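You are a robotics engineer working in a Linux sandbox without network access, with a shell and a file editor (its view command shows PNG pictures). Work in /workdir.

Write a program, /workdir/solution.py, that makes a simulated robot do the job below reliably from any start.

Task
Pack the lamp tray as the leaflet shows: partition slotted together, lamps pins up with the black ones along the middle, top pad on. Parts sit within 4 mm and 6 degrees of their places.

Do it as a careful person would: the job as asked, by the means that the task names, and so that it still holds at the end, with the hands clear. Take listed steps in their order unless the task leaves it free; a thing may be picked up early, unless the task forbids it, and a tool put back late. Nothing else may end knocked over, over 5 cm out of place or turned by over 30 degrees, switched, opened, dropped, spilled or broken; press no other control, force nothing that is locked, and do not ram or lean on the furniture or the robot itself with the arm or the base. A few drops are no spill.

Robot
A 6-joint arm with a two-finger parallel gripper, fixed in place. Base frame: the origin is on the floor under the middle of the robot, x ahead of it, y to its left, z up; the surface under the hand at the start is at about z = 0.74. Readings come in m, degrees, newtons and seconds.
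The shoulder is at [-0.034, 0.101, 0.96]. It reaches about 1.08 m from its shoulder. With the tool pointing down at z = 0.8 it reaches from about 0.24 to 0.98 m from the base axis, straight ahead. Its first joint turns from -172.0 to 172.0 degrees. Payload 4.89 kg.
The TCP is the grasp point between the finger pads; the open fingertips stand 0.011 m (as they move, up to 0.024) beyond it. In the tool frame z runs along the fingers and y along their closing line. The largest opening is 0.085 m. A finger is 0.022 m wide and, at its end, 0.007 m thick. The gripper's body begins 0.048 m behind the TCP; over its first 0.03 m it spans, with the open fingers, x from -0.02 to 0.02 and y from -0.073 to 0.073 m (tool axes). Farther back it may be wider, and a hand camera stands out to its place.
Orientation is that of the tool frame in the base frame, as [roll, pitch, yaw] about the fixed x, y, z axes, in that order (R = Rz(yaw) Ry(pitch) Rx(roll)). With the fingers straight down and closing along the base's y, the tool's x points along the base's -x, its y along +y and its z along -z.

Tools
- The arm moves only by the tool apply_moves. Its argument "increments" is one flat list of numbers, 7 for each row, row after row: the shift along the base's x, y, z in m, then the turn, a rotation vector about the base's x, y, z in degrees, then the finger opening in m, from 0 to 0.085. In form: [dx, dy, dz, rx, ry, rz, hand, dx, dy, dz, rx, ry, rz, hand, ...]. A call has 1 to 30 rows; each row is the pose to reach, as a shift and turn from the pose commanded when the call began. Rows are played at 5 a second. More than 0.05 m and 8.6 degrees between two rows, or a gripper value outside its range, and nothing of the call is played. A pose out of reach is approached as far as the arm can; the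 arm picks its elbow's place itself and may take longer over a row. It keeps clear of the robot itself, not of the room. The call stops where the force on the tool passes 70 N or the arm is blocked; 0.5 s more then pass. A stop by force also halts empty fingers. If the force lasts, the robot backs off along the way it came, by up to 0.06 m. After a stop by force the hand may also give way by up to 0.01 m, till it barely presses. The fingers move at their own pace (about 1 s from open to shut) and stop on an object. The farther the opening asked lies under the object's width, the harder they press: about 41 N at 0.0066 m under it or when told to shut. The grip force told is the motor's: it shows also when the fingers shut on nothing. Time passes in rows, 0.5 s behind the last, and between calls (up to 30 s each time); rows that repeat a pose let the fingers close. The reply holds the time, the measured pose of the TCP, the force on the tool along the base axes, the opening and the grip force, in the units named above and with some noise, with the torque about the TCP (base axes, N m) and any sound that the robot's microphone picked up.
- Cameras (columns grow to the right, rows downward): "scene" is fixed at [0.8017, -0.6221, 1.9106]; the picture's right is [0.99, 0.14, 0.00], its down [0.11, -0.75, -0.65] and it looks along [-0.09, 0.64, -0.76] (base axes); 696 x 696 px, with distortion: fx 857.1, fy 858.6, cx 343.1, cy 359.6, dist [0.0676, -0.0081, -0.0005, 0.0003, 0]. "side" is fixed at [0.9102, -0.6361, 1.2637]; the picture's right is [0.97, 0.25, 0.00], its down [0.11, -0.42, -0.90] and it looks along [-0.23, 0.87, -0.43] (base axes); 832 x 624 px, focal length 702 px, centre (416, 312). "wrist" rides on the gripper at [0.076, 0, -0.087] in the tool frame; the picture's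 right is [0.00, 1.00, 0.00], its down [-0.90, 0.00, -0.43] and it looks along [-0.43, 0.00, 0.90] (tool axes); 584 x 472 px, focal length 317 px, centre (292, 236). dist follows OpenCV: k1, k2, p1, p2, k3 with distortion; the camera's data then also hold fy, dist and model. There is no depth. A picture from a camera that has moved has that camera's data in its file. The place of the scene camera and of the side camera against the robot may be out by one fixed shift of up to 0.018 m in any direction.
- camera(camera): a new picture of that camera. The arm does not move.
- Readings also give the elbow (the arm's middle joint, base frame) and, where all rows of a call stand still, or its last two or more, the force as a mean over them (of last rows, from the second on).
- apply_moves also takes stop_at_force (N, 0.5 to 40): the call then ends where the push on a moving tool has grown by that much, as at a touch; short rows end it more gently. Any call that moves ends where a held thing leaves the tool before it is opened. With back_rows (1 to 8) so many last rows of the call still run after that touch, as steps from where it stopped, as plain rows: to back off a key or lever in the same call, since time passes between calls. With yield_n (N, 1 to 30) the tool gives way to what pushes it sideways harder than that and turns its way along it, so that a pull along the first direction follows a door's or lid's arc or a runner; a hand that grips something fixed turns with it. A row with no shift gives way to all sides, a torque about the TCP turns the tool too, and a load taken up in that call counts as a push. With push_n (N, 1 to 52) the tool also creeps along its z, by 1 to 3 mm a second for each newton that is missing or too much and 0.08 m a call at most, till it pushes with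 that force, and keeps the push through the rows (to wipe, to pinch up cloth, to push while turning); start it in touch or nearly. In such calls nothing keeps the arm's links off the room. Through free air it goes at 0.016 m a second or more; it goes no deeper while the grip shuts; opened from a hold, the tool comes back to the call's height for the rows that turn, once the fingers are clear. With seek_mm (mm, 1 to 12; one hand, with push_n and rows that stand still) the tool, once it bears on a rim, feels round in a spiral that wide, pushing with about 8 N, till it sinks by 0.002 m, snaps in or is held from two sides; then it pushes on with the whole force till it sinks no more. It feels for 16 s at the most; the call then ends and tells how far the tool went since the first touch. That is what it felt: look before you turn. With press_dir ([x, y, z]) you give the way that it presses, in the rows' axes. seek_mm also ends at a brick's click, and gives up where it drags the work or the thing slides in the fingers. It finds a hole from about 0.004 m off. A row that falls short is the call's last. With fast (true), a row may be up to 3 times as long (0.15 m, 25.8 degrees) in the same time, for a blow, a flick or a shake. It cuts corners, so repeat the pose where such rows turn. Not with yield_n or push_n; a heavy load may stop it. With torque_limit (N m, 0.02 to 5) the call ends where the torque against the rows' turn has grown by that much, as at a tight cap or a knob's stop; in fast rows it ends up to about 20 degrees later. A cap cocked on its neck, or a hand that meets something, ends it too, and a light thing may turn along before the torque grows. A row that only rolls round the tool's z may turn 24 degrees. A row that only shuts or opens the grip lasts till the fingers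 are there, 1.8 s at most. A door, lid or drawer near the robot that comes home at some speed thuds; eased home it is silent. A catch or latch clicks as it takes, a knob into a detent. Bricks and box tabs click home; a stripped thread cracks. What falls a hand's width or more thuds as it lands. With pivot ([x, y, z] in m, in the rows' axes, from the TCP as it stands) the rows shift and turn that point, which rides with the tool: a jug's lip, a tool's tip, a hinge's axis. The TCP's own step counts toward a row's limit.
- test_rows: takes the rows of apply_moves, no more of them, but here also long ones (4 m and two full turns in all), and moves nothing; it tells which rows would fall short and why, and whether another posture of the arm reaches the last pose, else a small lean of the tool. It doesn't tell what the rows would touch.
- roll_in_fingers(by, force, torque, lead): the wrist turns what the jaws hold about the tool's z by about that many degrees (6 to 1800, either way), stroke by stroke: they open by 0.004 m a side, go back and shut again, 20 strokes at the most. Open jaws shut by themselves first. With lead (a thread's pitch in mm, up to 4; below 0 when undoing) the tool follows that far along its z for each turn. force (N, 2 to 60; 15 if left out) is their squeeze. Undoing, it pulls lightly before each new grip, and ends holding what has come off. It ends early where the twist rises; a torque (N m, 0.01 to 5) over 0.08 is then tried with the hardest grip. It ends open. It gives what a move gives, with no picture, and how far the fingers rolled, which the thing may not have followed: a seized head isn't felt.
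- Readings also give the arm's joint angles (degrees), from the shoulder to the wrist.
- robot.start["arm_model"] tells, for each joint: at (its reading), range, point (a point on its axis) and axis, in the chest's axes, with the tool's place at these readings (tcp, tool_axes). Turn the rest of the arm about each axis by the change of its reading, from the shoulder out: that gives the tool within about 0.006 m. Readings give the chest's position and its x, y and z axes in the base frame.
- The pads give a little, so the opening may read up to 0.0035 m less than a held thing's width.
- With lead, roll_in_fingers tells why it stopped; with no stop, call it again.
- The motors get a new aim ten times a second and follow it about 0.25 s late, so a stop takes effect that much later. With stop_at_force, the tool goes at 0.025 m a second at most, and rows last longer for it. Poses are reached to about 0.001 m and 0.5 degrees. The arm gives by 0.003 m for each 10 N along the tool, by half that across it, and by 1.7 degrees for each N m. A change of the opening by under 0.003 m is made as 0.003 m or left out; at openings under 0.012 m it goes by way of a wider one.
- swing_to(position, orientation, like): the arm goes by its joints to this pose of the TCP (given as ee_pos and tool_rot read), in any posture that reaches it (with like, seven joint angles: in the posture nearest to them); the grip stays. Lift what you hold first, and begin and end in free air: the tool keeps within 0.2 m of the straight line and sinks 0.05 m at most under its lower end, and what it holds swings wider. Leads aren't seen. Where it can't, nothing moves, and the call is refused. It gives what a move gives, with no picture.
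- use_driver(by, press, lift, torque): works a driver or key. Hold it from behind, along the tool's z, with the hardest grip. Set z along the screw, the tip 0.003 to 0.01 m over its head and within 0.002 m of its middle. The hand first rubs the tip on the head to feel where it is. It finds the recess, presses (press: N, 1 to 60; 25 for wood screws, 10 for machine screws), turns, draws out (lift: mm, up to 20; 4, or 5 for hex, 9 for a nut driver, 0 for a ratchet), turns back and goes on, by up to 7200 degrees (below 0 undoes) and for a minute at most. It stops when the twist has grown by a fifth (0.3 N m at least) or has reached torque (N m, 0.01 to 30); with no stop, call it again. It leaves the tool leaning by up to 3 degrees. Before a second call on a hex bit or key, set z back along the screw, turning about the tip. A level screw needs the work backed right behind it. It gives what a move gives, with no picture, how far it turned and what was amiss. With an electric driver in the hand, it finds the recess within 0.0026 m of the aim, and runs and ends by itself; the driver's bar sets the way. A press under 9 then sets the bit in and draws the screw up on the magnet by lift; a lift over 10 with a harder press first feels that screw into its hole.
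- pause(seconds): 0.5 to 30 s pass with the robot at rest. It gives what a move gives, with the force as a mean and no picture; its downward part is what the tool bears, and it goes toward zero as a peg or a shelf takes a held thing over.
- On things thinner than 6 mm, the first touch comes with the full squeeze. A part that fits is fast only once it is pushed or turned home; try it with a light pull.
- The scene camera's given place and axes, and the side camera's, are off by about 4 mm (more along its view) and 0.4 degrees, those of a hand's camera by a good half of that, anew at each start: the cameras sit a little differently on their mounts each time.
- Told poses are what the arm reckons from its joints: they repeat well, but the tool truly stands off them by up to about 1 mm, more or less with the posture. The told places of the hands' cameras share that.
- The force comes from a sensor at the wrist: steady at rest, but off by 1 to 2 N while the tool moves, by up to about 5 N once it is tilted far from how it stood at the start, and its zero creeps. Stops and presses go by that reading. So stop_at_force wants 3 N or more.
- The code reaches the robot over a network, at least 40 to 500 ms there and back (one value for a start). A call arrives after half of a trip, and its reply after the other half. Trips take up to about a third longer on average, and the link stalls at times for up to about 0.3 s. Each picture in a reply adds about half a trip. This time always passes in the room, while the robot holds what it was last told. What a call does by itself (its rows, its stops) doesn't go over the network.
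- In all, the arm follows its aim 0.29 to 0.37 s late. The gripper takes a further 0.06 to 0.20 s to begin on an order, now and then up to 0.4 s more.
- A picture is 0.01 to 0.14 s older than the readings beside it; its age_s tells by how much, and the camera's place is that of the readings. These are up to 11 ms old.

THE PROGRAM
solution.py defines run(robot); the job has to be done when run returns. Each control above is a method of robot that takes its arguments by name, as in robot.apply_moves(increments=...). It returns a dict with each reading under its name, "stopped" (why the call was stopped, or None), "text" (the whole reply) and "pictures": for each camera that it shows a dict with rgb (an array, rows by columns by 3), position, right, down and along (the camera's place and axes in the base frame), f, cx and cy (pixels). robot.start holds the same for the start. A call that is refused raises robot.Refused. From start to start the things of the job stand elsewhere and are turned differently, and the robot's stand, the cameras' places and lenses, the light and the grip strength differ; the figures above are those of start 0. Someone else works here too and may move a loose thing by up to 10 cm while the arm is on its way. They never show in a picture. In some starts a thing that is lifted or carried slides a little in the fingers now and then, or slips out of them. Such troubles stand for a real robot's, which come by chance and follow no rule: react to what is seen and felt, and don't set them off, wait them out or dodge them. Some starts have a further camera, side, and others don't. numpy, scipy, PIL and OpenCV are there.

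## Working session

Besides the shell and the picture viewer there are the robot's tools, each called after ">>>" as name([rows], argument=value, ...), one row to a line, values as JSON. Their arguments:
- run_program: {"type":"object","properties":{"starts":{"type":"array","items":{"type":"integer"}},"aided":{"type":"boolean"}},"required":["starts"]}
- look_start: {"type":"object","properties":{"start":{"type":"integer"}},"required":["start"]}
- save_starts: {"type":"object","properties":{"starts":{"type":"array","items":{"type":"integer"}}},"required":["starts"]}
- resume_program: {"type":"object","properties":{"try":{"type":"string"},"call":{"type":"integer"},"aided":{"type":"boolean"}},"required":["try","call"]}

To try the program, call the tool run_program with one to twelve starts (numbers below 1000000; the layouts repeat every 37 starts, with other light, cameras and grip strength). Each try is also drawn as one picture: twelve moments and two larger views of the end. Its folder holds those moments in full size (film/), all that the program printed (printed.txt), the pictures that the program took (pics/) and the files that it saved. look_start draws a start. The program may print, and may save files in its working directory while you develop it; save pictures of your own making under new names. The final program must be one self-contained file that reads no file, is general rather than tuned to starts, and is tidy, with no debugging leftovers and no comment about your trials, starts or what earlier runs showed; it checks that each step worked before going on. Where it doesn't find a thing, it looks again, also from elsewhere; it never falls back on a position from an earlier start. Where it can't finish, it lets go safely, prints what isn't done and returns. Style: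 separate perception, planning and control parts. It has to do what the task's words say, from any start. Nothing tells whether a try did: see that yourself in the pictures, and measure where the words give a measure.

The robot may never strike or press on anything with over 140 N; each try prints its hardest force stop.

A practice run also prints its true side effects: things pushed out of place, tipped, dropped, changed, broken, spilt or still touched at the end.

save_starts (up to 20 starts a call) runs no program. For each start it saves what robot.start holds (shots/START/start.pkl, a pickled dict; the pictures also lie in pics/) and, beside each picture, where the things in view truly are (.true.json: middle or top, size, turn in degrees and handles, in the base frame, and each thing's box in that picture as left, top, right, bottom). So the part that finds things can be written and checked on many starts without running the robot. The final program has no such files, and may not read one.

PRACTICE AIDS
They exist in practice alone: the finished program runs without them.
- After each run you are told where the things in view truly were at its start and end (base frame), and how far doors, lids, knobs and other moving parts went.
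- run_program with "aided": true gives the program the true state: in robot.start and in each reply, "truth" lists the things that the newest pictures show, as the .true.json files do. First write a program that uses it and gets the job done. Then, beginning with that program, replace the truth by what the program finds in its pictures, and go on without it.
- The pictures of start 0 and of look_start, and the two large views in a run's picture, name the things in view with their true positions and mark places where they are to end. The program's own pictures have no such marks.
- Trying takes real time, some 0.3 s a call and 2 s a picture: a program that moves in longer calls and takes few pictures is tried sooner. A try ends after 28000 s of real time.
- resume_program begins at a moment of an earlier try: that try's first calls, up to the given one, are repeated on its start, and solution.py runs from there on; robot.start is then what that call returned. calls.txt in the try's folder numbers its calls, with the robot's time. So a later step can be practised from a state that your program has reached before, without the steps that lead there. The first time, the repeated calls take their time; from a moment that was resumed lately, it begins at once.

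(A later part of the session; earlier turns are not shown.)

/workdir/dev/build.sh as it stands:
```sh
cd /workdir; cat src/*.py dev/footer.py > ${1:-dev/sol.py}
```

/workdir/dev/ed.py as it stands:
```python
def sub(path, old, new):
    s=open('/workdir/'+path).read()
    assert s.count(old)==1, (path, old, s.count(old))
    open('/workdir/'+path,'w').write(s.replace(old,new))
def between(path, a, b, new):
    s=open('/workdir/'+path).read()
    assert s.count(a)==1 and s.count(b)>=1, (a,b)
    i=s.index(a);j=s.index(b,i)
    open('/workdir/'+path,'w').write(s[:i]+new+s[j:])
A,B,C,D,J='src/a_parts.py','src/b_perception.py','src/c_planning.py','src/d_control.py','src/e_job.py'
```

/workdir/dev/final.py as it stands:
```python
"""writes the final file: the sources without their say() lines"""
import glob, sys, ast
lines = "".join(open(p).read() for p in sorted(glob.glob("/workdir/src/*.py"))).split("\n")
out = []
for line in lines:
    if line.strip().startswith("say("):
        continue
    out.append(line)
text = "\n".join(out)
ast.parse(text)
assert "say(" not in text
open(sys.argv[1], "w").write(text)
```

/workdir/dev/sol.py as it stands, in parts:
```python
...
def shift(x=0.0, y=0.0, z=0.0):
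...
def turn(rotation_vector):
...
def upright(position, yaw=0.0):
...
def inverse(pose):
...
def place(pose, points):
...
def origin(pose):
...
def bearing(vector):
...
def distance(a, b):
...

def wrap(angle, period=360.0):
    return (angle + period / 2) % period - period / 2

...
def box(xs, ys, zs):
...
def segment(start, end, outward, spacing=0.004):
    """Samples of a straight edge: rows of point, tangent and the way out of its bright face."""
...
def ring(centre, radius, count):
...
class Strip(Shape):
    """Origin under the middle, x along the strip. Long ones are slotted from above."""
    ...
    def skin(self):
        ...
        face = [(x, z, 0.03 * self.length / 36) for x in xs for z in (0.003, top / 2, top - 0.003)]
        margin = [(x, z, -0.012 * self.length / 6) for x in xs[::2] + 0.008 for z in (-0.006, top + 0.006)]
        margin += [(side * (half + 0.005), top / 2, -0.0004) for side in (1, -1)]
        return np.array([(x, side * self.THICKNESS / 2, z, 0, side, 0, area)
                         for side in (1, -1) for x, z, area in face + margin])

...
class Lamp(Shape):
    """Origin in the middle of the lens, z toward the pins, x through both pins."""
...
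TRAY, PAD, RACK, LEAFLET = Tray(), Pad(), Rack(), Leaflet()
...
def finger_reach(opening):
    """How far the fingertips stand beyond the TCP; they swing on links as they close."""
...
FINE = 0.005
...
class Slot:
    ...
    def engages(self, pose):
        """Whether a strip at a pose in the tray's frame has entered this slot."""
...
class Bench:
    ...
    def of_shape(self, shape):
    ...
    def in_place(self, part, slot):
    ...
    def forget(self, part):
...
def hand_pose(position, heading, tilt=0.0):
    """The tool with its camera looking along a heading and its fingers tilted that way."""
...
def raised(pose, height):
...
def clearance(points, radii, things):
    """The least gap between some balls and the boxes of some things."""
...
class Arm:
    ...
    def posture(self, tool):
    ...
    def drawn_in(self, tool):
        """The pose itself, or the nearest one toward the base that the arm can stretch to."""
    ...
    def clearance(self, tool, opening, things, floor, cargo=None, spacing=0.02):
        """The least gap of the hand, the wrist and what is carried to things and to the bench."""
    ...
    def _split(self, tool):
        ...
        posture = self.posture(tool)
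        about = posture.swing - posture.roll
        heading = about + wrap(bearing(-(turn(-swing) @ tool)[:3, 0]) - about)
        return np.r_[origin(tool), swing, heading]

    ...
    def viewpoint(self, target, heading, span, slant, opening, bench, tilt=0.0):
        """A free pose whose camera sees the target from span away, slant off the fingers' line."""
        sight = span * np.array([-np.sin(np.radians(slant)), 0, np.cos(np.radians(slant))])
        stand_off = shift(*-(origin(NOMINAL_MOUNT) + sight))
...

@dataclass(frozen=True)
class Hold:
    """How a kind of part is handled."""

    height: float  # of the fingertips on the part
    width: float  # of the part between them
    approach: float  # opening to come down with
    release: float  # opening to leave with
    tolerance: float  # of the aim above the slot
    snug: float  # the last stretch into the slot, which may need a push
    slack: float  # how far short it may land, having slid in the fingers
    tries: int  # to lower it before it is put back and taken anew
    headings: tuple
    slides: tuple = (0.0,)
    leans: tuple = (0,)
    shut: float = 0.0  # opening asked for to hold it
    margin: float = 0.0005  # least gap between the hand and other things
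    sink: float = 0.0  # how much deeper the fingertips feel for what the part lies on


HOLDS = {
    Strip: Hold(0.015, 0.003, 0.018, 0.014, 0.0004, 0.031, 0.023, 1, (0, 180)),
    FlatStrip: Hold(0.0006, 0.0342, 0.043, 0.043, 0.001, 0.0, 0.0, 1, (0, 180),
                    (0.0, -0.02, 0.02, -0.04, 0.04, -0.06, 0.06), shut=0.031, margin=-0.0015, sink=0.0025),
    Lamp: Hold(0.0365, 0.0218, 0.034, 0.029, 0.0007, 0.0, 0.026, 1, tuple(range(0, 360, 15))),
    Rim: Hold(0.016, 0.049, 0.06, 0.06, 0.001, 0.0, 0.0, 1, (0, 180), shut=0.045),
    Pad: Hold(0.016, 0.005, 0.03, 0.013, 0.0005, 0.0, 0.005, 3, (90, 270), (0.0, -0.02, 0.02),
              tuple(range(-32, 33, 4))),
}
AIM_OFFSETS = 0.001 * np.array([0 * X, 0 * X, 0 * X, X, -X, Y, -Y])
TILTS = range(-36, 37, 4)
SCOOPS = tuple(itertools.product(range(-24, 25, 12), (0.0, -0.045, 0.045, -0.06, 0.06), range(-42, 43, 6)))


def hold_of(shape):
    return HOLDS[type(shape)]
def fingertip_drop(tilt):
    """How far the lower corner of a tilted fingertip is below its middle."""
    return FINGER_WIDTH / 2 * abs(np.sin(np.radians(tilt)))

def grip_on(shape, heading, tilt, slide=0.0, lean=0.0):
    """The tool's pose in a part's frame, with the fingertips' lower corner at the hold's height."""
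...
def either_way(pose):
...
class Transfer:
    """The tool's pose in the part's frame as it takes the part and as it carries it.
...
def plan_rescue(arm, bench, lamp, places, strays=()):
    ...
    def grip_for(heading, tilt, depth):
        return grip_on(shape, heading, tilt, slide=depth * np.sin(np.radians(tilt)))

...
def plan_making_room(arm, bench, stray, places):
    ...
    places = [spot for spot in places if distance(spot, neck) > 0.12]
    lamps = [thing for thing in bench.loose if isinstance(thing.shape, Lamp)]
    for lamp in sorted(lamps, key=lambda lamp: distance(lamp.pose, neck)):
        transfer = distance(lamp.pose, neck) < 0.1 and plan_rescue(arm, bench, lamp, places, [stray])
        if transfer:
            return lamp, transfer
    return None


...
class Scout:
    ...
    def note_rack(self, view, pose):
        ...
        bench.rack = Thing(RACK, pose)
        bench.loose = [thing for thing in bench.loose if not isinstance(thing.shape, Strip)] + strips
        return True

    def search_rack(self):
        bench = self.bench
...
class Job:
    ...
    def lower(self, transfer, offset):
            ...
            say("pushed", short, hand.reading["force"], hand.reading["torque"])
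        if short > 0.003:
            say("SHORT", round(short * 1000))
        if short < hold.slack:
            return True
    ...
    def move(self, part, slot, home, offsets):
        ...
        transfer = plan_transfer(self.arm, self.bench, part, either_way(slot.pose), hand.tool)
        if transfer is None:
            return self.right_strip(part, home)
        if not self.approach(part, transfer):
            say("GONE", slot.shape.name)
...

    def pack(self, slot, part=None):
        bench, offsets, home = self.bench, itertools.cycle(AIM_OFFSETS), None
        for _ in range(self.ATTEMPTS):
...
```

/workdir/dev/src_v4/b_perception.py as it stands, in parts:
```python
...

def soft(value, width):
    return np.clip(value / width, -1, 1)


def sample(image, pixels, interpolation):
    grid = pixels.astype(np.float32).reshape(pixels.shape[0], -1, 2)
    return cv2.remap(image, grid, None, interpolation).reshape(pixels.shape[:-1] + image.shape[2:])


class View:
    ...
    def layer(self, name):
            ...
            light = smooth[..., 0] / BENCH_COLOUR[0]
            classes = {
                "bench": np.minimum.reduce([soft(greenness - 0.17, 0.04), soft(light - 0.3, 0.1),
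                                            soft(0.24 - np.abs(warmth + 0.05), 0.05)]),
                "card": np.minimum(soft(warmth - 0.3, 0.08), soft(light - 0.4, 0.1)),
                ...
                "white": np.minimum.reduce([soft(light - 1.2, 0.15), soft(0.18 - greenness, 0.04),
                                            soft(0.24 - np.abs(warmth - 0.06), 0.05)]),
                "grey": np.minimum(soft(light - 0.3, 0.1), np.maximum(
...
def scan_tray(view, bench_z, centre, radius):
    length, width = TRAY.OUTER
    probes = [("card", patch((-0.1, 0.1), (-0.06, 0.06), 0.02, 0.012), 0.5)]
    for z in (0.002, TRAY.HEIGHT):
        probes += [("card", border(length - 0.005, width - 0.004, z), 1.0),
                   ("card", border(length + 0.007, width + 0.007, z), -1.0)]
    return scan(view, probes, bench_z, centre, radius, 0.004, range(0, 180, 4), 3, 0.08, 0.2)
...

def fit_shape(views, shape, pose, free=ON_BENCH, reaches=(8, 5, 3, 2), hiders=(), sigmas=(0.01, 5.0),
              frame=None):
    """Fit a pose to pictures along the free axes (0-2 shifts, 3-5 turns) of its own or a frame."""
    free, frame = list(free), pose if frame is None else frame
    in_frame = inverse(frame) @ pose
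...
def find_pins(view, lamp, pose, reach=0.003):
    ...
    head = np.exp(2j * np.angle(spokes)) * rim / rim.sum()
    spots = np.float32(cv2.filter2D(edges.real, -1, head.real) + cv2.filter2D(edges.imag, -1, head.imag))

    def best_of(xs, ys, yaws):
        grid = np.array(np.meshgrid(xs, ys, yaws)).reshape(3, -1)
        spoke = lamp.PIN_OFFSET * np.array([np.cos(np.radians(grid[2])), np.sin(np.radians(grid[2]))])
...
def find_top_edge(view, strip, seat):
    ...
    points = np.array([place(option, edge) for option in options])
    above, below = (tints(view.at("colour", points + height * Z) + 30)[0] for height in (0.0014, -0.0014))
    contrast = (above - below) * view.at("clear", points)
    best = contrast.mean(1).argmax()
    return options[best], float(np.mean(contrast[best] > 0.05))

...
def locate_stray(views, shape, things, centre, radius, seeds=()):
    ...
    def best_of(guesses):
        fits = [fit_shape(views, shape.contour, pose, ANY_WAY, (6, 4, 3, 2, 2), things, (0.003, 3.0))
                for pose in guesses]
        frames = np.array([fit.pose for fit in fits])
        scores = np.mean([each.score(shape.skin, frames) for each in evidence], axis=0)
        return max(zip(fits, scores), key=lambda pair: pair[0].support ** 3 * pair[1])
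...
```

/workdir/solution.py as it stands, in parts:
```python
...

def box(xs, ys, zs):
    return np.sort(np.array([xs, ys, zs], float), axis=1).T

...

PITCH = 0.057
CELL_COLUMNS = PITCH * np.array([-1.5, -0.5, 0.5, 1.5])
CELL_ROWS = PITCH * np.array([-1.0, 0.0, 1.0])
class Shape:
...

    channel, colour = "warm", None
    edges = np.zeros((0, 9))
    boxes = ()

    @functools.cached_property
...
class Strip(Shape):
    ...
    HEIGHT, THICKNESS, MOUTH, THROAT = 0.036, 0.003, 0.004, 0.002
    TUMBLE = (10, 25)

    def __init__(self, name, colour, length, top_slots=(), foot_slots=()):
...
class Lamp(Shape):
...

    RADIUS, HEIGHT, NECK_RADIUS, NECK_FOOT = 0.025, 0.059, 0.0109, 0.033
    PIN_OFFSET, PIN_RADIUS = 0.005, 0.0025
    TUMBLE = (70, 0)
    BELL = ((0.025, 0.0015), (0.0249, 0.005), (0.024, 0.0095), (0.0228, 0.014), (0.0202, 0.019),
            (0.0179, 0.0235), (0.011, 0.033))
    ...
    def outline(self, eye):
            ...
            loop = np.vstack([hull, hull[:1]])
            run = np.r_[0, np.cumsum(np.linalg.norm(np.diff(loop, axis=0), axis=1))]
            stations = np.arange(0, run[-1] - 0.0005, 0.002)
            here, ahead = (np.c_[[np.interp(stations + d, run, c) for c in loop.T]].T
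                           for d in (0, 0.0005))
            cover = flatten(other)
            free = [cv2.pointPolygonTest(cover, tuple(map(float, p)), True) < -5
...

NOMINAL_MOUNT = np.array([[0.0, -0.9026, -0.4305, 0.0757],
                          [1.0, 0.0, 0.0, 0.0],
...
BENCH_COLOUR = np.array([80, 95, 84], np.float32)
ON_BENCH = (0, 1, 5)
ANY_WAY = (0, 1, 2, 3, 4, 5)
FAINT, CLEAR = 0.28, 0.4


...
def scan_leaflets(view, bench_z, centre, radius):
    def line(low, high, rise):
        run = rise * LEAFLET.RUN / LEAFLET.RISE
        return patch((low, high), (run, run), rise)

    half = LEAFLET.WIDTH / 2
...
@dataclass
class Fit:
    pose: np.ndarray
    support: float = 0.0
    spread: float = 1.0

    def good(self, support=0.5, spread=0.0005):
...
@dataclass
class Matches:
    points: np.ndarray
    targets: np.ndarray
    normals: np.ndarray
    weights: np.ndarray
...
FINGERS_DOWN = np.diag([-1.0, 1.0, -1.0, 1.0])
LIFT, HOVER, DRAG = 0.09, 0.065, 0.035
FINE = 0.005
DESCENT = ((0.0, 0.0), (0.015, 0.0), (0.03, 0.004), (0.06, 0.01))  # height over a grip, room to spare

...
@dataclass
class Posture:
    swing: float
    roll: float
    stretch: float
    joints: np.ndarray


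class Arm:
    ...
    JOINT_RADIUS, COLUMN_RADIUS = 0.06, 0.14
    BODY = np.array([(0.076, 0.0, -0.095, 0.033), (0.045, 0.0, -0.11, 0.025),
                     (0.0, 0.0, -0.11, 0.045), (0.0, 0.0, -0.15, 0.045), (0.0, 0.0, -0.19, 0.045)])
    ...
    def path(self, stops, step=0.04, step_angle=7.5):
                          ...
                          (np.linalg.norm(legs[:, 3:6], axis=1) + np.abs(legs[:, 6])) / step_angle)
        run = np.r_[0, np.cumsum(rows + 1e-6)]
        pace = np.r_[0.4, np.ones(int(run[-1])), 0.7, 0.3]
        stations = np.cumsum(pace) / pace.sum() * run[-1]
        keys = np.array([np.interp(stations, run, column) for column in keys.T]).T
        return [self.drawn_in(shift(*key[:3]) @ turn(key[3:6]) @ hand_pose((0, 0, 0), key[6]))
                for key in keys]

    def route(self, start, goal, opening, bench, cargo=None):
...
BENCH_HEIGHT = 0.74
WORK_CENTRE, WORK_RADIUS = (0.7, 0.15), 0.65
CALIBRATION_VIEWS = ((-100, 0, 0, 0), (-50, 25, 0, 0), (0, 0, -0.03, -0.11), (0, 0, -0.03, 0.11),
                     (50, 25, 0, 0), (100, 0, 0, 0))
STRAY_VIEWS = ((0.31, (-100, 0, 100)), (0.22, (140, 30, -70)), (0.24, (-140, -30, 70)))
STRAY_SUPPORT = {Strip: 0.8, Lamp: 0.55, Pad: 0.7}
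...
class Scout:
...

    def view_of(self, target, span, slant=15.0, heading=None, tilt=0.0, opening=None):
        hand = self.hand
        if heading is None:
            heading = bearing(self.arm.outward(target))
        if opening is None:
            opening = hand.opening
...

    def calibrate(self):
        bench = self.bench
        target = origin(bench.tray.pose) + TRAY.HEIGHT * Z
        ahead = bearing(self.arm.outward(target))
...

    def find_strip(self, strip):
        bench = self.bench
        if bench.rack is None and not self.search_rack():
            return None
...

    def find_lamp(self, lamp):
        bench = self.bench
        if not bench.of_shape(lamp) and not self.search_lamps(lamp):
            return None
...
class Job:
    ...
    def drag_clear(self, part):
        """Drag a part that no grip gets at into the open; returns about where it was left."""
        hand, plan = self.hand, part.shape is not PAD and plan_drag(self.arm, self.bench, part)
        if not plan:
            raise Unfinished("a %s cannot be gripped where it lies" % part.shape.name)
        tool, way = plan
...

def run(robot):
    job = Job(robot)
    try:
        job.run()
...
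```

```bash
cd /workdir && rm -rf dev/src_v5 && cp -r src dev/src_v5 && cd dev && cat > e2.py <<'EOF'
from ed import *
def lines(path, table):
    L = open('/workdir/' + path).read().split('\n')
    for (a, b), new in sorted(((k if isinstance(k, tuple) else (k, k)), v) for k, v in table.items())[::-1]:
        L[a - 1:b] = new.strip('\n').split('\n')
    open('/workdir/' + path, 'w').write('\n'.join(L))

lines(A, {
218: '''
                end = side * half
                edges.append(segment((end, y, 0.002), (end, y, top - 0.002), side * X, 0.002))
''',
232: '''
        margin = [(x, z, -0.012 * self.length / 6)
                  for x in xs[::2] + 0.008 for z in (-0.006, top + 0.006)]
''',
(279, 281): '''
        square = np.clip(ring((0, 0, self.THICKNESS), 1.42, 20), -1, 1)
        margin = square * (1.1 * length, 1.12 * width, 1)
        areas = (webs, 0.0004), (self.holes, -0.0016), (margin, -0.0004)
        return np.array([(*point, *Z, area) for points, area in areas for point in points])
''',
348: '''
    """A lamp as it is taken by its rim: origin a radius under the rim's middle, y across it."""
''',
(364, 366): '''
            block, x, y = (side * 0.044, side * 0.066), side * length, side * width
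            self.boxes.append(box(block, (-width, width), (floor, self.HEIGHT)))
            edges.append(segment((-0.042, y, floor), (0.042, y, floor), side * Y, 0.002))
            edges.append(segment((x, -0.08, floor), (x, 0.08, floor), side * X))
''',
})

lines(B, {
(107, 109): '''
                "grey": np.minimum(soft(light - 0.3, 0.1), np.maximum(neutral, warm_grey)),
''',
(292, 293): '''
    along, outward = (view.project(place(pose, samples[:, :3] + 1e-4 * way)) - pixels
                      for way in (samples[:, 3:6], samples[:, 6:9]))
''',
308: '''
    nearness = 1 - 0.4 * (steps[1:-1] / reach) ** 2
    merit = np.where((here >= before) & (here >= after), here, 0) * nearness
''',
(328, 329): '''
def fit_shape(views, shape, pose, free=ON_BENCH, reaches=(8, 5, 3, 2), hiders=(),
              sigmas=(0.01, 5.0), frame=None):
''',
395: '''
    spots = np.float32(cv2.filter2D(edges.real, -1, head.real)
                       + cv2.filter2D(edges.imag, -1, head.imag))
''',
399: '''
        angles = np.radians(grid[2])
        spoke = lamp.PIN_OFFSET * np.array([np.cos(angles), np.sin(angles)])
''',
418: '''
    above, below = (tints(view.at("colour", points + height * Z) + 30)[0]
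                    for height in (0.0014, -0.0014))
''',
(445, 447): '''
    offsets = [(0, 0)]
    if contents:
        offsets = list(itertools.product((0, -0.012, 0.012, -0.024, 0.024), (0, -0.01, 0.01)))
    seeds = [*seeds, *poses(scan_tray(view, bench_z, centre, radius))]
    fits = [attempt(pose @ shift(*offset)) for pose in seeds for offset in offsets]
''',
(468, 469): '''
    hits = scan_lamps(view, lamp.colour, bench_z, centre, radius)
    fits = [fit_shape([view], lamp, pose, (0, 1), (9, 5, 3, 2), hiders)
            for pose, score in hits if score > 0.5]
''',
(498, 499): '''
    fits = [fit_strip(view, strip.shape, strip.pose, strips[:k] + strips[k + 1:])
            for k, strip in enumerate(strips)]
''',
522: '''
        pixels = np.dstack(np.meshgrid(np.arange(1, width, self.STEP),
                                       np.arange(1, height, self.STEP)))
''',
526: '''
        expanses = cv2.morphologyEx(coloured, cv2.MORPH_OPEN, np.ones((91, 91)))
        open_to_view = 1.0 - np.float32(expanses)
''',
534: '''
        depth = cv2.resize(np.float32(depth), (width, height), interpolation=cv2.INTER_NEAREST)
''',
543: '''
        ranges = np.linalg.norm(points - self.view.eye, axis=-1)
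        return found[..., 0] * (ranges < found[..., 1] + 0.004)
''',
560: '''
    rotations = Rotation.from_rotvec(rng.normal(size=(count, 3)) * size * turns, degrees=True)
    steps[:, :3, :3] = rotations.as_matrix()
''',
573: '''
        under_bench = np.maximum(centre[2] - lowest, 0)
        return sum(each.score(shape.skin, frames) for each in evidence) - 5 * under_bench
''',
580: '''
    frames[:, :3, 3] = points
    frames[:, :3, :3] = Rotation.from_euler("ZYX", angles, degrees=True).as_matrix()
''',
(599, 600): '''
    return [pose for foot_z in centre[2] + np.array([0.0, RACK.FLOOR, RACK.HEIGHT]) for pose, _ in
            scan_strips(view, [(strip, 0.0)], foot_z, centre, radius, range(0, 180, 2))]
''',
604: '''
    """The fit of a part in any attitude near a place on the bench, or None if nothing shows."""
''',
(611, 612): '''
        fits = [fit_shape(views, shape.contour, pose, ANY_WAY, (6, 4, 3, 2, 2), things,
                          sigmas=(0.003, 3.0)) for pose in guesses]
''',
})
sub(B, '''            classes = {
''', '''            neutral = np.minimum(soft(0.12 - greenness, 0.04), near(warmth, 0.2, 0.33))
            warm_grey = np.minimum(soft(0.21 - greenness, 0.04), near(warmth, 0.27, 0.19))
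            classes = {
''')
sub(B, "soft(0.24 - np.abs(warmth + 0.05), 0.05)", "near(warmth, -0.05, 0.24)")
sub(B, "soft(0.24 - np.abs(warmth - 0.06), 0.05)", "near(warmth, 0.06, 0.24)")
sub(B, '''def soft(value, width):
    return np.clip(value / width, -1, 1)
''', '''def soft(value, width):
    """A test for being above zero that passes from -1 to 1 over some width."""
    return np.clip(value / width, -1, 1)


def about(tint, middle, span):
    return soft(span - np.abs(tint - middle), 0.05)
''')
s = open('/workdir/' + B).read().replace("near(warmth,", "about(warmth,")
open('/workdir/' + B, 'w').write(s)

lines(C, {
10: '''
DESCENT = ((0.0, 0.0), (0.015, 0.0), (0.03, 0.004), (0.06, 0.01))  # over a grip: height, spare room
''',
(154, 155): '''
        grid = itertools.product((20, 42, -2, -24, 62), (0.65, 0.47, 0.3, 0.83, 1.0))
        return [place(upright((*self.base[:2], height), swing), radius * X)
                for swing, radius in grid]
''',
277: '''
SCOOPS = tuple(itertools.product(range(-24, 25, 12), (0.0, -0.045, 0.045, -0.06, 0.06),
                                 range(-42, 43, 6)))
''',
(340, 342): '''
        stops = [(transfer.above(part, up), transfer.opening, spare) for up, spare in DESCENT]
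        gap = 0.003
        for stop, opening, spare in [*stops, (put, hold.release, 0.0)]:
''',
(353, 357): '''
    grips = grips or itertools.product(TILTS, hold.slides, hold.leans)
    for tilt, slide, lean in sorted(grips, key=awkwardness):
        sway = 1.7 * shape.HEIGHT * abs(sine(lean)) if isinstance(shape, Strip) else 0.0
        transfers = [Transfer(grip_on(shape, heading, tilt, slide, lean),
                              grip_on(shape, heading, tilt, slide),
                              seat, round(hold.approach + sway, 3))
                     for heading, seat in itertools.product(hold.headings, seats)]
''',
(365, 370): '''
    """The next move that brings a fallen strip onto its edge at home: (part, transfer) or None.

    Where no finger gets under it, it is first taken by its edges and laid across a tray corner.
    """
    homes = either_way(inverse(bench.tray.pose) @ home)

    def scoop(fallen):
        return plan_transfer(arm, bench, fallen, homes, tool, SCOOPS)
''',
(377, 378): '''
    length, width = TRAY.OUTER
    spots = [upright((x * length, y * width, TRAY.HEIGHT), bearing((x, y)) + 90) @ shift(y=0.03)
             for x, y in itertools.product((1, -1), repeat=2)]
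''',
408: '''
        if not workable(arm, tool, 0.04):
            return -1.0
        return arm.clearance(tool, opening, things, bench.height, spacing=FINE)
''',
411: '''
    tilts, depths = range(-120, 121, 8), (0.005, 0.0025)
    options = sorted(itertools.product(headings, tilts, depths), key=awkwardness)
''',
418: '''
        stance = raised(turn(Y * slant), shape.RADIUS * abs(sine(slant))) @ turn(-Z * heading)
''',
(440, 443): '''
    lamps = [thing for thing in bench.loose
             if isinstance(thing.shape, Lamp) and distance(thing.pose, neck) < 0.1]
    for lamp in sorted(lamps, key=lambda lamp: distance(lamp.pose, neck)):
        transfer = plan_rescue(arm, bench, lamp, places, [stray])
        if transfer is not None:
''',
450: '''
    tip = raised(hand_pose(point, heading, tilt), fingertip_drop(tilt))
    return tip @ shift(z=-finger_reach(0.0))
''',
456: '''
    half = strip.shape.length / 2 - 0.025
    ends = place(seat, [(side * half, 0, Strip.HEIGHT) for side in (1, -1)])
''',
465: '''
    """A pose of the shut fingers on a hemmed-in part and a way to drag it clear, or None."""
''',
(470, 471): '''
        gaps = [clearance(hull + share * way, 0.0, things) for share in (0.1, 0.3, 0.6, 1)]
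        return np.minimum(gaps, 0.03).sum() - 0.05 * arm.outward(middle) @ way
''',
478: '''
    veers = sorted(range(-180, 180, 15), key=abs)
    for way, tilt, veer in itertools.product(ways, range(0, 37, 6), veers):
''',
})
sub(C, "abs(np.sin(np.radians(tilt)))", "abs(sine(tilt))")
sub(C, "depth * np.sin(np.radians(tilt))", "depth * sine(tilt)")
sub(C, "span * np.array([-np.sin(np.radians(slant)), 0, np.cos(np.radians(slant))])", "place(turn(-Y * slant), span * Z)")
sub(A, '''def wrap(angle''', '''def sine(angle):
    return np.sin(np.radians(angle))


def wrap(angle''')
between(C, "@dataclass(frozen=True)\nclass Hold:", "AIM_OFFSETS =", '''@dataclass(frozen=True)
class Hold:
    """How a kind of part is handled."""

    height: float  # of the fingertips on the part
    width: float  # of the part between them
    approach: float  # opening to come down with
    release: float  # opening to leave with
    shut: float = 0.0  # opening asked for to hold it
    tolerance: float = 0.001  # of the aim above the slot
    snug: float = 0.0  # the last stretch into the slot, which may need a push
    slack: float = 0.0  # how far short it may land, having slid in the fingers
    tries: int = 1  # to lower it before it is put back and taken anew
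    headings: tuple = (0, 180)  # of the hand about the part's z
    slides: tuple = (0.0,)  # of the grip away from the part's middle
    leans: tuple = (0,)  # of the hand toward one of its fingers
    margin: float = 0.0005  # least gap between the hand and other things
    sink: float = 0.0  # how much deeper the fingertips feel for what the part lies on


HOLDS = {
    Strip: Hold(height=0.015, width=0.003, approach=0.018, release=0.014,
                tolerance=0.0004, snug=0.031, slack=0.023),
    Lamp: Hold(height=0.0365, width=0.0218, approach=0.034, release=0.029,
               tolerance=0.0007, slack=0.026, headings=tuple(range(0, 360, 15))),
    Pad: Hold(height=0.016, width=0.005, approach=0.03, release=0.013,
              tolerance=0.0005, slack=0.005, tries=3, headings=(90, 270),
              slides=(0.0, -0.02, 0.02), leans=tuple(range(-32, 33, 4))),
    FlatStrip: Hold(height=0.0006, width=0.0342, approach=0.043, release=0.043, shut=0.031,
                    slides=(0.0, -0.02, 0.02, -0.04, 0.04, -0.06, 0.06),
                    margin=-0.0015, sink=0.0025),
    Rim: Hold(height=0.016, width=0.049, approach=0.06, release=0.06, shut=0.045),
}
''')

lines(D, {
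(30, 32): '''
        rotation = Rotation.from_euler("xyz", self.reading["tool_rot"], degrees=True)
        return shift(*self.reading["ee_pos"]) @ turn(rotation.as_rotvec(degrees=True))
''',
})

lines(J, {
46: '''
        """Pictures from high up, with their areas: of hinted poses, then of the whole bench."""
''',
52: '''
            view = self.view_of(spot, 0.34, 10.0, heading, 25 * (radius > 0.9), 0.06)
            yield view, height, spot, 0.4
''',
143: '''
        bench.loose = [thing for thing in bench.loose if not isinstance(thing.shape, Strip)]
        bench.loose += strips
''',
213: '''
        guess = min((thing.pose for thing in bench.of_shape(lamp)),
                    key=lambda pose: distance(pose, bench.tray.pose))
''',
(249, 254): '''
            hints = poses(scan_pad(*self.overview()))
            if not any(self.note_pad(*area) for area in self.sweep(hints)):
                return None
        guess = bench.of_shape(pad)[0]
        view = self.view_of(origin(guess.pose), 0.25, 15.0, opening=0.05)
        bench.forget(guess)
        found = self.note_pad(view, bench.height, origin(guess.pose), 0.15)
        return bench.of_shape(pad)[0] if found else None
''',
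317: '''
                top = origin(seat()) + Strip.HEIGHT * Z
                yield self.view_of(top, 0.19, 33.0, across + veer, opening=0.08)
''',
(340, 341): '''
        """Pins are faint against a white lamp, but do not show in their very place by chance."""
        least = FAINT if isinstance(slot.shape, Lamp) else CLEAR
        return strength > least and self.bench.in_place(part, slot)
''',
(363, 366): '''
            pins = [place(bench.tray.pose @ slot.pose, Lamp.HEIGHT * Z) for slot in pair]
            view = self.view_of(np.mean(pins, axis=0), 0.165, 15.0, opening=0.06)
            seen = self.refresh_tray(view)
            doubtful += [slot for slot in pair
                         if not (seen and self.confirms(slot, *self.sight(view, slot)))]
''',
(384, 385): '''
        bench, above = self.bench, self.arm.drawn_in(transfer.above(part, 0.06))
        there = self.hand.travel(above, bench, transfer.opening)
''',
(562, 563): '''
        plan = plan_righting(self.arm, self.bench, part, home, self.hand.tool)
        if plan is None:
''',
599: '''
        """A strip or the pad gone astray near a spot, or None; lamps are stood up instead."""
''',
614: '''
            stuck = slot.engages(inverse(self.bench.tray.pose) @ part.pose)
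            if stuck and not self.bench.in_place(part, slot):
''',
(623, 624): '''
        stations = self.arm.stations(self.bench.height)
        for spot in [tray, *sorted(stations, key=lambda spot: np.linalg.norm(spot - tray))]:
''',
636: '''
                part = self.fetch(slot.shape)
''',
670: '''
                drop = (hand.tool @ hand.cargo.pose)[2, 3] - self.bench.height
                hand.feel_to(raised(hand.tool, -drop))
''',
})
sub(J, '''        if transfer is None:
            return self.right_strip(part, home)
''', '''        if transfer is None and isinstance(part.shape, Strip):
            return self.right_strip(part, home)
        if transfer is None:
            return self.drag_clear(part)
''')
sub(J, '''        if short > 0.003:
            say("SHORT", round(short * 1000))
''', '''        say("SHORT" if short > 0.003 else "short", round(short * 1000))
''')
sub(J, '''    def pack(self, slot, part=None):
''', '''    def locate(self, shape):
        """The next part of a shape: looked for twice as it should stand, then in any attitude."""
        return self.scout.find(shape) or self.scout.find(shape) or self.search(shape)

    def pack(self, slot, part=None):
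        """Bring a part into a slot, until a picture shows that it is in place."""
''')
sub(J, "self.fetch(slot.shape)", "self.locate(slot.shape)")
EOF
python3 e2.py && cd .. && python3 dev/final.py /tmp/final.py && awk 'length>100' /tmp/final.py; wc -l /tmp/final.py; diff -r dev/src_v5 src | grep -c '^[<>]'; diff dev/src_v5/b_perception.py src/b_perception.py | head -150
```

```text
2366 /tmp/final.py
275
35a36
>     """A test for being above zero that passes from -1 to 1 over some width."""
38a40,43
> def about(tint, middle, span):
>     return soft(span - np.abs(tint - middle), 0.05)
> 
> 
99a105,106
>             neutral = np.minimum(soft(0.12 - greenness, 0.04), about(warmth, 0.2, 0.33))
>             warm_grey = np.minimum(soft(0.21 - greenness, 0.04), about(warmth, 0.27, 0.19))
102c109
<                                             soft(0.24 - np.abs(warmth + 0.05), 0.05)]),
---
>                                             about(warmth, -0.05, 0.24)]),
106,109c113,114
<                                             soft(0.24 - np.abs(warmth - 0.06), 0.05)]),
<                 "grey": np.minimum(soft(light - 0.3, 0.1), np.maximum(
<                     np.minimum(soft(0.12 - greenness, 0.04), soft(0.33 - np.abs(warmth - 0.2), 0.05)),
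<                     np.minimum(soft(0.21 - greenness, 0.04), soft(0.19 - np.abs(warmth - 0.27), 0.05)))),
---
>                                             about(warmth, 0.06, 0.24)]),
>                 "grey": np.minimum(soft(light - 0.3, 0.1), np.maximum(neutral, warm_grey)),
292,293c297,298
<     along, outward = (view.project(place(pose, samples[:, :3] + 1e-4 * samples[:, k:k + 3])) - pixels
<                       for k in (3, 6))
---
>     along, outward = (view.project(place(pose, samples[:, :3] + 1e-4 * way)) - pixels
>                       for way in (samples[:, 3:6], samples[:, 6:9]))
308c313,314
<     merit = np.where((here >= before) & (here >= after), here, 0) * (1 - 0.4 * (steps[1:-1] / reach) ** 2)
---
>     nearness = 1 - 0.4 * (steps[1:-1] / reach) ** 2
>     merit = np.where((here >= before) & (here >= after), here, 0) * nearness
328,329c334,335
< def fit_shape(views, shape, pose, free=ON_BENCH, reaches=(8, 5, 3, 2), hiders=(), sigmas=(0.01, 5.0),
<               frame=None):
---
> def fit_shape(views, shape, pose, free=ON_BENCH, reaches=(8, 5, 3, 2), hiders=(),
>               sigmas=(0.01, 5.0), frame=None):
395c401,402
<     spots = np.float32(cv2.filter2D(edges.real, -1, head.real) + cv2.filter2D(edges.imag, -1, head.imag))
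---
>     spots = np.float32(cv2.filter2D(edges.real, -1, head.real)
>                        + cv2.filter2D(edges.imag, -1, head.imag))
399c406,407
<         spoke = lamp.PIN_OFFSET * np.array([np.cos(np.radians(grid[2])), np.sin(np.radians(grid[2]))])
---
>         angles = np.radians(grid[2])
>         spoke = lamp.PIN_OFFSET * np.array([np.cos(angles), np.sin(angles)])
418c426,427
<     above, below = (tints(view.at("colour", points + height * Z) + 30)[0] for height in (0.0014, -0.0014))
---
>     above, below = (tints(view.at("colour", points + height * Z) + 30)[0]
>                     for height in (0.0014, -0.0014))
445c454,456
<     offsets = list(itertools.product((0, -0.012, 0.012, -0.024, 0.024), (0, -0.01, 0.01)))
---
>     offsets = [(0, 0)]
>     if contents:
>         offsets = list(itertools.product((0, -0.012, 0.012, -0.024, 0.024), (0, -0.01, 0.01)))
447c458
<     fits = [attempt(pose @ shift(*offset)) for pose in seeds for offset in offsets[:15 if contents else 1]]
---
>     fits = [attempt(pose @ shift(*offset)) for pose in seeds for offset in offsets]
467a479
>     hits = scan_lamps(view, lamp.colour, bench_z, centre, radius)
469c481
<             for pose, score in scan_lamps(view, lamp.colour, bench_z, centre, radius) if score > 0.5]
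---
>             for pose, score in hits if score > 0.5]
498,499c510,511
<     fits = [fit_strip(view, strip.shape, strip.pose, [other for other in strips if other is not strip])
<             for strip in strips]
---
>     fits = [fit_strip(view, strip.shape, strip.pose, strips[:k] + strips[k + 1:])
>             for k, strip in enumerate(strips)]
522c534,535
<         pixels = np.dstack(np.meshgrid(np.arange(width), np.arange(height)))[1::self.STEP, 1::self.STEP]
---
>         pixels = np.dstack(np.meshgrid(np.arange(1, width, self.STEP),
>                                        np.arange(1, height, self.STEP)))
526c539,540
<         open_to_view = 1.0 - np.float32(cv2.morphologyEx(coloured, cv2.MORPH_OPEN, np.ones((91, 91))))
---
>         expanses = cv2.morphologyEx(coloured, cv2.MORPH_OPEN, np.ones((91, 91)))
>         open_to_view = 1.0 - np.float32(expanses)
534c548
<         depth = cv2.resize(depth.astype(np.float32), (width, height), interpolation=cv2.INTER_NEAREST)
---
>         depth = cv2.resize(np.float32(depth), (width, height), interpolation=cv2.INTER_NEAREST)
543c557,558
<         return found[..., 0] * (np.linalg.norm(points - self.view.eye, axis=-1) < found[..., 1] + 0.004)
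---
>         ranges = np.linalg.norm(points - self.view.eye, axis=-1)
>         return found[..., 0] * (ranges < found[..., 1] + 0.004)
560c575,576
<     steps[:, :3, :3] = Rotation.from_rotvec(rng.normal(size=(count, 3)) * size * turns, True).as_matrix()
---
>     rotations = Rotation.from_rotvec(rng.normal(size=(count, 3)) * size * turns, degrees=True)
>     steps[:, :3, :3] = rotations.as_matrix()
573c589,590
<         return sum(each.score(shape.skin, frames) for each in evidence) - 5 * np.maximum(centre[2] - lowest, 0)
---
>         under_bench = np.maximum(centre[2] - lowest, 0)
>         return sum(each.score(shape.skin, frames) for each in evidence) - 5 * under_bench
580c597,598
<     frames[:, :3, 3], frames[:, :3, :3] = points, Rotation.from_euler("ZYX", angles, True).as_matrix()
---
>     frames[:, :3, 3] = points
>     frames[:, :3, :3] = Rotation.from_euler("ZYX", angles, degrees=True).as_matrix()
599,600c617,618
<     return [pose for foot in (0.0, RACK.FLOOR, RACK.HEIGHT) for pose in
<             poses(scan_strips(view, [(strip, 0.0)], centre[2] + foot, centre, radius, range(0, 180, 2)))]
---
>     return [pose for foot_z in centre[2] + np.array([0.0, RACK.FLOOR, RACK.HEIGHT]) for pose, _ in
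>             scan_strips(view, [(strip, 0.0)], foot_z, centre, radius, range(0, 180, 2))]
604c622
<     """The fit of a part in any attitude near a place on the bench, or None if nothing shows there."""
---
>     """The fit of a part in any attitude near a place on the bench, or None if nothing shows."""
611,612c629,630
<         fits = [fit_shape(views, shape.contour, pose, ANY_WAY, (6, 4, 3, 2, 2), things, (0.003, 3.0))
<                 for pose in guesses]
---
>         fits = [fit_shape(views, shape.contour, pose, ANY_WAY, (6, 4, 3, 2, 2), things,
>                           sigmas=(0.003, 3.0)) for pose in guesses]
```

```bash
cd /workdir && cd dev && cat > e3.py <<'EOF'
from ed import *
sub(C, '''        about = posture.swing - posture.roll
        heading = about + wrap(bearing(-(turn(-swing) @ tool)[:3, 0]) - about)
''', '''        rough = posture.swing - posture.roll
        heading = rough + wrap(bearing(-(turn(-swing) @ tool)[:3, 0]) - rough)
''')
EOF
python3 e3.py && cd .. && python3 dev/final.py /tmp/final.py && cat > dev/lint.py <<'EOF'
import ast, sys, re, builtins, collections
src = open(sys.argv[1]).read(); tree = ast.parse(src)
words = collections.Counter(re.findall(r"\w+", src))
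for n in ast.walk(tree):
    if isinstance(n, (ast.FunctionDef, ast.ClassDef)) and words[n.name] < 2 and n.name != "run": print("unused def", n.name)
    if isinstance(n, ast.Name) and isinstance(n.ctx, ast.Store) and words[n.id] < 2: print("unused name", n.id, n.lineno)
    if isinstance(n, ast.Attribute) and isinstance(n.ctx, ast.Store) and words[n.attr] < 2: print("unused attr", n.attr, n.lineno)
    if isinstance(n, ast.FunctionDef):
        loads = {m.id for m in ast.walk(n) if isinstance(m, ast.Name) and isinstance(m.ctx, ast.Load)}
        stores = {m.id for m in ast.walk(n) if isinstance(m, ast.Name) and isinstance(m.ctx, ast.Store)} | {a.arg for a in n.args.args}
        for s in stores - loads - {"_", "self"}: print("unused local", n.name, s)
import symtable
top = symtable.symtable(src, "f", "exec"); defined = {s.get_name() for s in top.get_symbols() if s.is_assigned() or s.is_imported() or s.is_namespace()} | set(dir(builtins))
def walk(t):
    for s in t.get_symbols():
        if s.is_global() and s.is_referenced() and s.get_name() not in defined: print("undefined", s.get_name(), t.get_name())
        if t.get_type() == "function" and s.is_local() and s.get_name() in defined and s.get_name() not in dir(builtins): print("shadows", t.get_name(), s.get_name())
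    for c in t.get_children(): walk(c)
walk(top)
EOF
python3 dev/lint.py /tmp/final.py; diff dev/src_v5/e_job.py src/e_job.py | grep -v say | head -170
```

```text
unused name NECK_RADIUS 301
unused name NECK_FOOT 301
shadows __init__ colour
shadows __init__ colour
shadows outline run
shadows line run
shadows scan_lamps colour
shadows __init__ colour
shadows packing_order colour
shadows path run
46c46
<         """Pictures from high up: of the hinted poses that are within reach, then of the whole bench."""
---
>         """Pictures from high up, with their areas: of hinted poses, then of the whole bench."""
52c52,53
<             yield self.view_of(spot, 0.34, 10.0, heading, 25 * (radius > 0.9), 0.06), height, spot, 0.4
---
>             view = self.view_of(spot, 0.34, 10.0, heading, 25 * (radius > 0.9), 0.06)
>             yield view, height, spot, 0.4
143c144,145
<         bench.loose = [thing for thing in bench.loose if not isinstance(thing.shape, Strip)] + strips
---
>         bench.loose = [thing for thing in bench.loose if not isinstance(thing.shape, Strip)]
>         bench.loose += strips
213c215,216
<         guess = min(bench.of_shape(lamp), key=lambda thing: distance(thing.pose, bench.tray.pose)).pose
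---
>         guess = min((thing.pose for thing in bench.of_shape(lamp)),
>                     key=lambda pose: distance(pose, bench.tray.pose))
249c252,253
<             if not any(self.note_pad(*area) for area in self.sweep(poses(scan_pad(*self.overview())))):
---
>             hints = poses(scan_pad(*self.overview()))
>             if not any(self.note_pad(*area) for area in self.sweep(hints)):
253,254c257,259
<         bench.loose.remove(guess)
<         return bench.of_shape(pad)[0] if self.note_pad(view, bench.height, origin(guess.pose), 0.15) else None
---
>         bench.forget(guess)
>         found = self.note_pad(view, bench.height, origin(guess.pose), 0.15)
>         return bench.of_shape(pad)[0] if found else None
317c322,323
<                 yield self.view_of(origin(seat()) + Strip.HEIGHT * Z, 0.19, 33.0, across + veer, opening=0.08)
---
>                 top = origin(seat()) + Strip.HEIGHT * Z
>                 yield self.view_of(top, 0.19, 33.0, across + veer, opening=0.08)
340,341c346,348
<         """Pins are faint against a white lamp, but they do not show in their very place by chance."""
<         return strength > (FAINT if isinstance(slot.shape, Lamp) else CLEAR) and self.bench.in_place(part, slot)
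---
>         """Pins are faint against a white lamp, but do not show in their very place by chance."""
>         least = FAINT if isinstance(slot.shape, Lamp) else CLEAR
>         return strength > least and self.bench.in_place(part, slot)
363,364c370,371
<             middle = np.mean([place(bench.tray.pose @ slot.pose, Lamp.HEIGHT * Z) for slot in pair], axis=0)
<             view = self.view_of(middle, 0.165, 15.0, opening=0.06)
---
>             pins = [place(bench.tray.pose @ slot.pose, Lamp.HEIGHT * Z) for slot in pair]
>             view = self.view_of(np.mean(pins, axis=0), 0.165, 15.0, opening=0.06)
366c373,374
<             doubtful += [slot for slot in pair if not (seen and self.confirms(slot, *self.sight(view, slot)))]
---
>             doubtful += [slot for slot in pair
>                          if not (seen and self.confirms(slot, *self.sight(view, slot)))]
384,385c392,393
<         bench = self.bench
<         there = self.hand.travel(self.arm.drawn_in(transfer.above(part, 0.06)), bench, transfer.opening)
---
>         bench, above = self.bench, self.arm.drawn_in(transfer.above(part, 0.06))
>         there = self.hand.travel(above, bench, transfer.opening)
467,468c475
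<         if short > 0.003:
---
497c504
<         if transfer is None:
---
>         if transfer is None and isinstance(part.shape, Strip):
498a506,507
>         if transfer is None:
>             return self.drag_clear(part)
562,563c571,572
<         plan = isinstance(part.shape, Strip) and plan_righting(self.arm, self.bench, part, home, self.hand.tool)
<         if not plan:
---
>         plan = plan_righting(self.arm, self.bench, part, home, self.hand.tool)
>         if plan is None:
599c608
<         """A strip or the pad that has gone astray near a spot, or None; lamps are stood up instead."""
---
>         """A strip or the pad gone astray near a spot, or None; lamps are stood up instead."""
614c623,624
<             if not self.bench.in_place(part, slot) and slot.engages(inverse(self.bench.tray.pose) @ part.pose):
---
>             stuck = slot.engages(inverse(self.bench.tray.pose) @ part.pose)
>             if stuck and not self.bench.in_place(part, slot):
623,624c633,634
<         stations = sorted(self.arm.stations(self.bench.height), key=lambda spot: np.linalg.norm(spot - tray))
<         for spot in [tray, *stations]:
---
>         stations = self.arm.stations(self.bench.height)
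>         for spot in [tray, *sorted(stations, key=lambda spot: np.linalg.norm(spot - tray))]:
631a642,645
>     def locate(self, shape):
>         """The next part of a shape: looked for twice as it should stand, then in any attitude."""
>         return self.scout.find(shape) or self.scout.find(shape) or self.search(shape)
> 
632a647
>         """Bring a part into a slot, until a picture shows that it is in place."""
636c651
<                 part = self.scout.find(slot.shape) or self.scout.find(slot.shape) or self.search(slot.shape)
---
>                 part = self.locate(slot.shape)
670c685,686
<                 hand.feel_to(raised(hand.tool, self.bench.height - (hand.tool @ hand.cargo.pose)[2, 3]))
---
>                 drop = (hand.tool @ hand.cargo.pose)[2, 3] - self.bench.height
>                 hand.feel_to(raised(hand.tool, -drop))
```

```bash
cd /workdir && cd dev && cat > e4.py <<'EOF'
from ed import *
sub(A, "RADIUS, HEIGHT, NECK_RADIUS, NECK_FOOT = 0.025, 0.059, 0.0109, 0.033", "RADIUS, HEIGHT = 0.025, 0.059")
sub(A, '''            run = np.r_[0, np.cumsum(np.linalg.norm(np.diff(loop, axis=0), axis=1))]
            stations = np.arange(0, run[-1] - 0.0005, 0.002)
            here, ahead = (np.c_[[np.interp(stations + d, run, c) for c in loop.T]].T
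                           for d in (0, 0.0005))
''', '''            arc = np.r_[0, np.cumsum(np.linalg.norm(np.diff(loop, axis=0), axis=1))]
            stations = np.arange(0, arc[-1] - 0.0005, 0.002)
            here, ahead = (interpolate(stations + lead, arc, loop) for lead in (0, 0.0005))
''')
sub(A, '''def box(xs, ys, zs):
''', '''def interpolate(stations, marks, rows):
    return np.array([np.interp(stations, marks, column) for column in rows.T]).T


def box(xs, ys, zs):
    """The lower and the upper corner of a box with these extents."""
''')
sub(C, '''        run = np.r_[0, np.cumsum(rows + 1e-6)]
        pace = np.r_[0.4, np.ones(int(run[-1])), 0.7, 0.3]
        stations = np.cumsum(pace) / pace.sum() * run[-1]
        keys = np.array([np.interp(stations, run, column) for column in keys.T]).T
        return [self.drawn_in(shift(*key[:3]) @ turn(key[3:6]) @ hand_pose((0, 0, 0), key[6]))
                for key in keys]
''', '''        marks = np.r_[0, np.cumsum(rows + 1e-6)]
        pace = np.r_[0.4, np.ones(int(marks[-1])), 0.7, 0.3]
        stations = np.cumsum(pace) / pace.sum() * marks[-1]
        return [self.drawn_in(shift(*key[:3]) @ turn(key[3:6]) @ hand_pose((0, 0, 0), key[6]))
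                for key in interpolate(stations, marks, keys)]
''')
sub(B, '''        run = rise * LEAFLET.RUN / LEAFLET.RISE
        return patch((low, high), (run, run), rise)
''', '''        back = rise * LEAFLET.RUN / LEAFLET.RISE
        return patch((low, high), (back, back), rise)
''')
sub(J, '''        hand, plan = self.hand, part.shape is not PAD and plan_drag(self.arm, self.bench, part)
        if not plan:
''', '''        hand = self.hand
        plan = None if part.shape is PAD else plan_drag(self.arm, self.bench, part)
        if plan is None:
''')
# comments on the constants
sub(A, '''    channel, colour = "warm", None
    edges = np.zeros((0, 9))
    boxes = ()
''', '''    channel = "warm"  # the picture layer in which its edges show
    colour = None  # the colour class of its skin
    edges = np.zeros((0, 9))
    boxes = ()
''')
sub(A, "    TUMBLE = (10, 25)\n", "    TUMBLE = (10, 25)  # how far it is apt to pitch and to roll when it falls\n")
sub(A, '''    BELL = ((0.025''', '''    # profiles, as pairs of radius and height
    BELL = ((0.025''')
sub(A, '''PITCH = 0.057
''', '''PITCH = 0.057  # from one cell of the tray to the next
''')
sub(B, '''NOMINAL_MOUNT = np.array(''', '''# the hand camera in the tool frame, before it is calibrated
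NOMINAL_MOUNT = np.array(''')
sub(B, '''ON_BENCH = (0, 1, 5)
ANY_WAY = (0, 1, 2, 3, 4, 5)
FAINT, CLEAR = 0.28, 0.4
''', '''ON_BENCH, ANY_WAY = (0, 1, 5), (0, 1, 2, 3, 4, 5)  # the axes that a fit may move along
FAINT, CLEAR = 0.28, 0.4  # how strongly pins or an edge stand out
''')
sub(B, '''class Fit:
    pose: np.ndarray
    support: float = 0.0
    spread: float = 1.0
''', '''class Fit:
    pose: np.ndarray
    support: float = 0.0  # share of the edges in sight that the pictures bear out
    spread: float = 1.0  # standard deviation of the position
''')
sub(B, '''class Matches:
''', '''class Matches:
    """Points on a shape's edges, and where a picture shows those edges."""

''')
sub(C, '''LIFT, HOVER, DRAG = 0.09, 0.065, 0.035
FINE = 0.005
''', '''LIFT, HOVER = 0.09, 0.065  # heights to carry a part at and to aim it from
DRAG = 0.035  # how far a hemmed-in part is dragged at a time
FINE = 0.005  # spacing of the gripper's points where gaps are narrow
''')
sub(C, '''class Posture:
    swing: float
    roll: float
    stretch: float
    joints: np.ndarray
''', '''class Posture:
    swing: float  # of the first joint
    roll: float  # of the last joint
    stretch: float  # from the shoulder to the wrist
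    joints: np.ndarray  # places of the wrist's three joints
''')
sub(C, '''    BODY = np.array([''', '''    # the camera and the gripper's body as balls in the tool frame: centre and radius
    BODY = np.array([''')
sub(C, '''SCOOPS = tuple(''', '''# grips on a fallen strip: tilt, slide and lean
SCOOPS = tuple(''')
sub(J, '''WORK_CENTRE, WORK_RADIUS = (0.7, 0.15), 0.65
CALIBRATION_VIEWS =''', '''WORK_CENTRE, WORK_RADIUS = (0.7, 0.15), 0.65  # the stretch of bench in front of the arm
# veer and tilt of the hand, and how far ahead and aside of the tray's middle it looks
CALIBRATION_VIEWS =''')
sub(J, '''STRAY_VIEWS = (''', '''# rounds of looks at a stray part: the camera's distance and its veers
STRAY_VIEWS = (''')
sub(J, '''    def view_of(self, target, span, slant=15.0, heading=None, tilt=0.0, opening=None):
''', '''    def view_of(self, target, span, slant=15.0, heading=None, tilt=0.0, opening=None):
        """Take the hand camera to a span from a target, and take a picture."""
''')
sub(J, '''    def calibrate(self):
''', '''    def calibrate(self):
        """Measure the hand camera's mount and the tray together; False if they do not fit."""
''')
sub(J, '''    def find_strip(self, strip):
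''', '''    def find_strip(self, strip):
        """The outermost strip in the rack, measured from above its near end."""
''')
sub(J, '''    def find_lamp(self, lamp):
''', '''    def find_lamp(self, lamp):
        """The standing lamp of a colour that is nearest to the tray, with the line of its pins."""
''')
sub(J, '''def run(robot):
''', '''def run(robot):
    """Do the job; where it cannot be finished, say what is left."""
''')
EOF
python3 e4.py && cd .. && python3 dev/final.py /tmp/final.py && python3 dev/lint.py /tmp/final.py; awk 'length>100' /tmp/final.py; bash dev/build.sh solution.py; sed -n '/^class Job/,/def relay/p' /tmp/final.py | sed -n '88,150p'
```

```text
shadows __init__ colour
shadows __init__ colour
shadows scan_lamps colour
shadows __init__ colour
shadows packing_order colour
            return False
        hand.settle(raised(goal, HOVER), hold.tolerance)
        short = hand.feel_to(goal)
        if 0.007 < short < hold.snug:
            short = hand.feel_to(goal, force=15.0)
        if short < hold.slack:
            return True
        hand.slide(raised(goal, LIFT))
        return False

    def put(self, transfer, offsets):
        """Put what is held into its slot and let go; False if it is still held."""
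        shape = self.hand.cargo.shape
        take_aim = self.take_aim_with_pad if shape is PAD else self.take_aim
        for _ in range(hold_of(shape).tries):
            if not take_aim(transfer):
                break
            if self.lower(transfer, next(offsets)):
                self.hand.let_go()
                self.hand.withdraw()
                return True
        return False

    # ---- moving a part and following it up ------------------------------------------------

    def move(self, part, slot, home, offsets):
        """Take a part to its slot, or else to its home on the bench.

        Returns where it was left, or None if someone had moved it.
        """
        hand, blocked = self.hand, False
        transfer = plan_transfer(self.arm, self.bench, part, either_way(slot.pose), hand.tool)
        if transfer is None and isinstance(part.shape, Strip):
            return self.right_strip(part, home)
        if transfer is None:
            return self.drag_clear(part)
        if not self.approach(part, transfer):
            return None
        try:
            try:
                if self.pick(part, transfer):
                    blocked = not self.put(transfer, offsets)
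                    if not blocked:
                        return self.bench.tray.pose @ slot.pose
                elif hand.cargo is None:
                    return part.pose
            finally:
                if hand.cargo is not None:
                    home = self.set_down(home)
        except Slipped as slip:
            home = slip.pose
        if blocked:
            self.clear_way(slot, Thing(part.shape, home))
        return home

    def clear_way(self, slot, part):
        """Look for what has kept a part, which is back on the bench, from its slot."""
        self.bench.loose.append(part)
        self.scout.find_tray()
        if slot.shape is PAD:
            self.check_lamps()
        elif isinstance(slot.shape, Lamp):
            for lamp in LAMPS.values():
```

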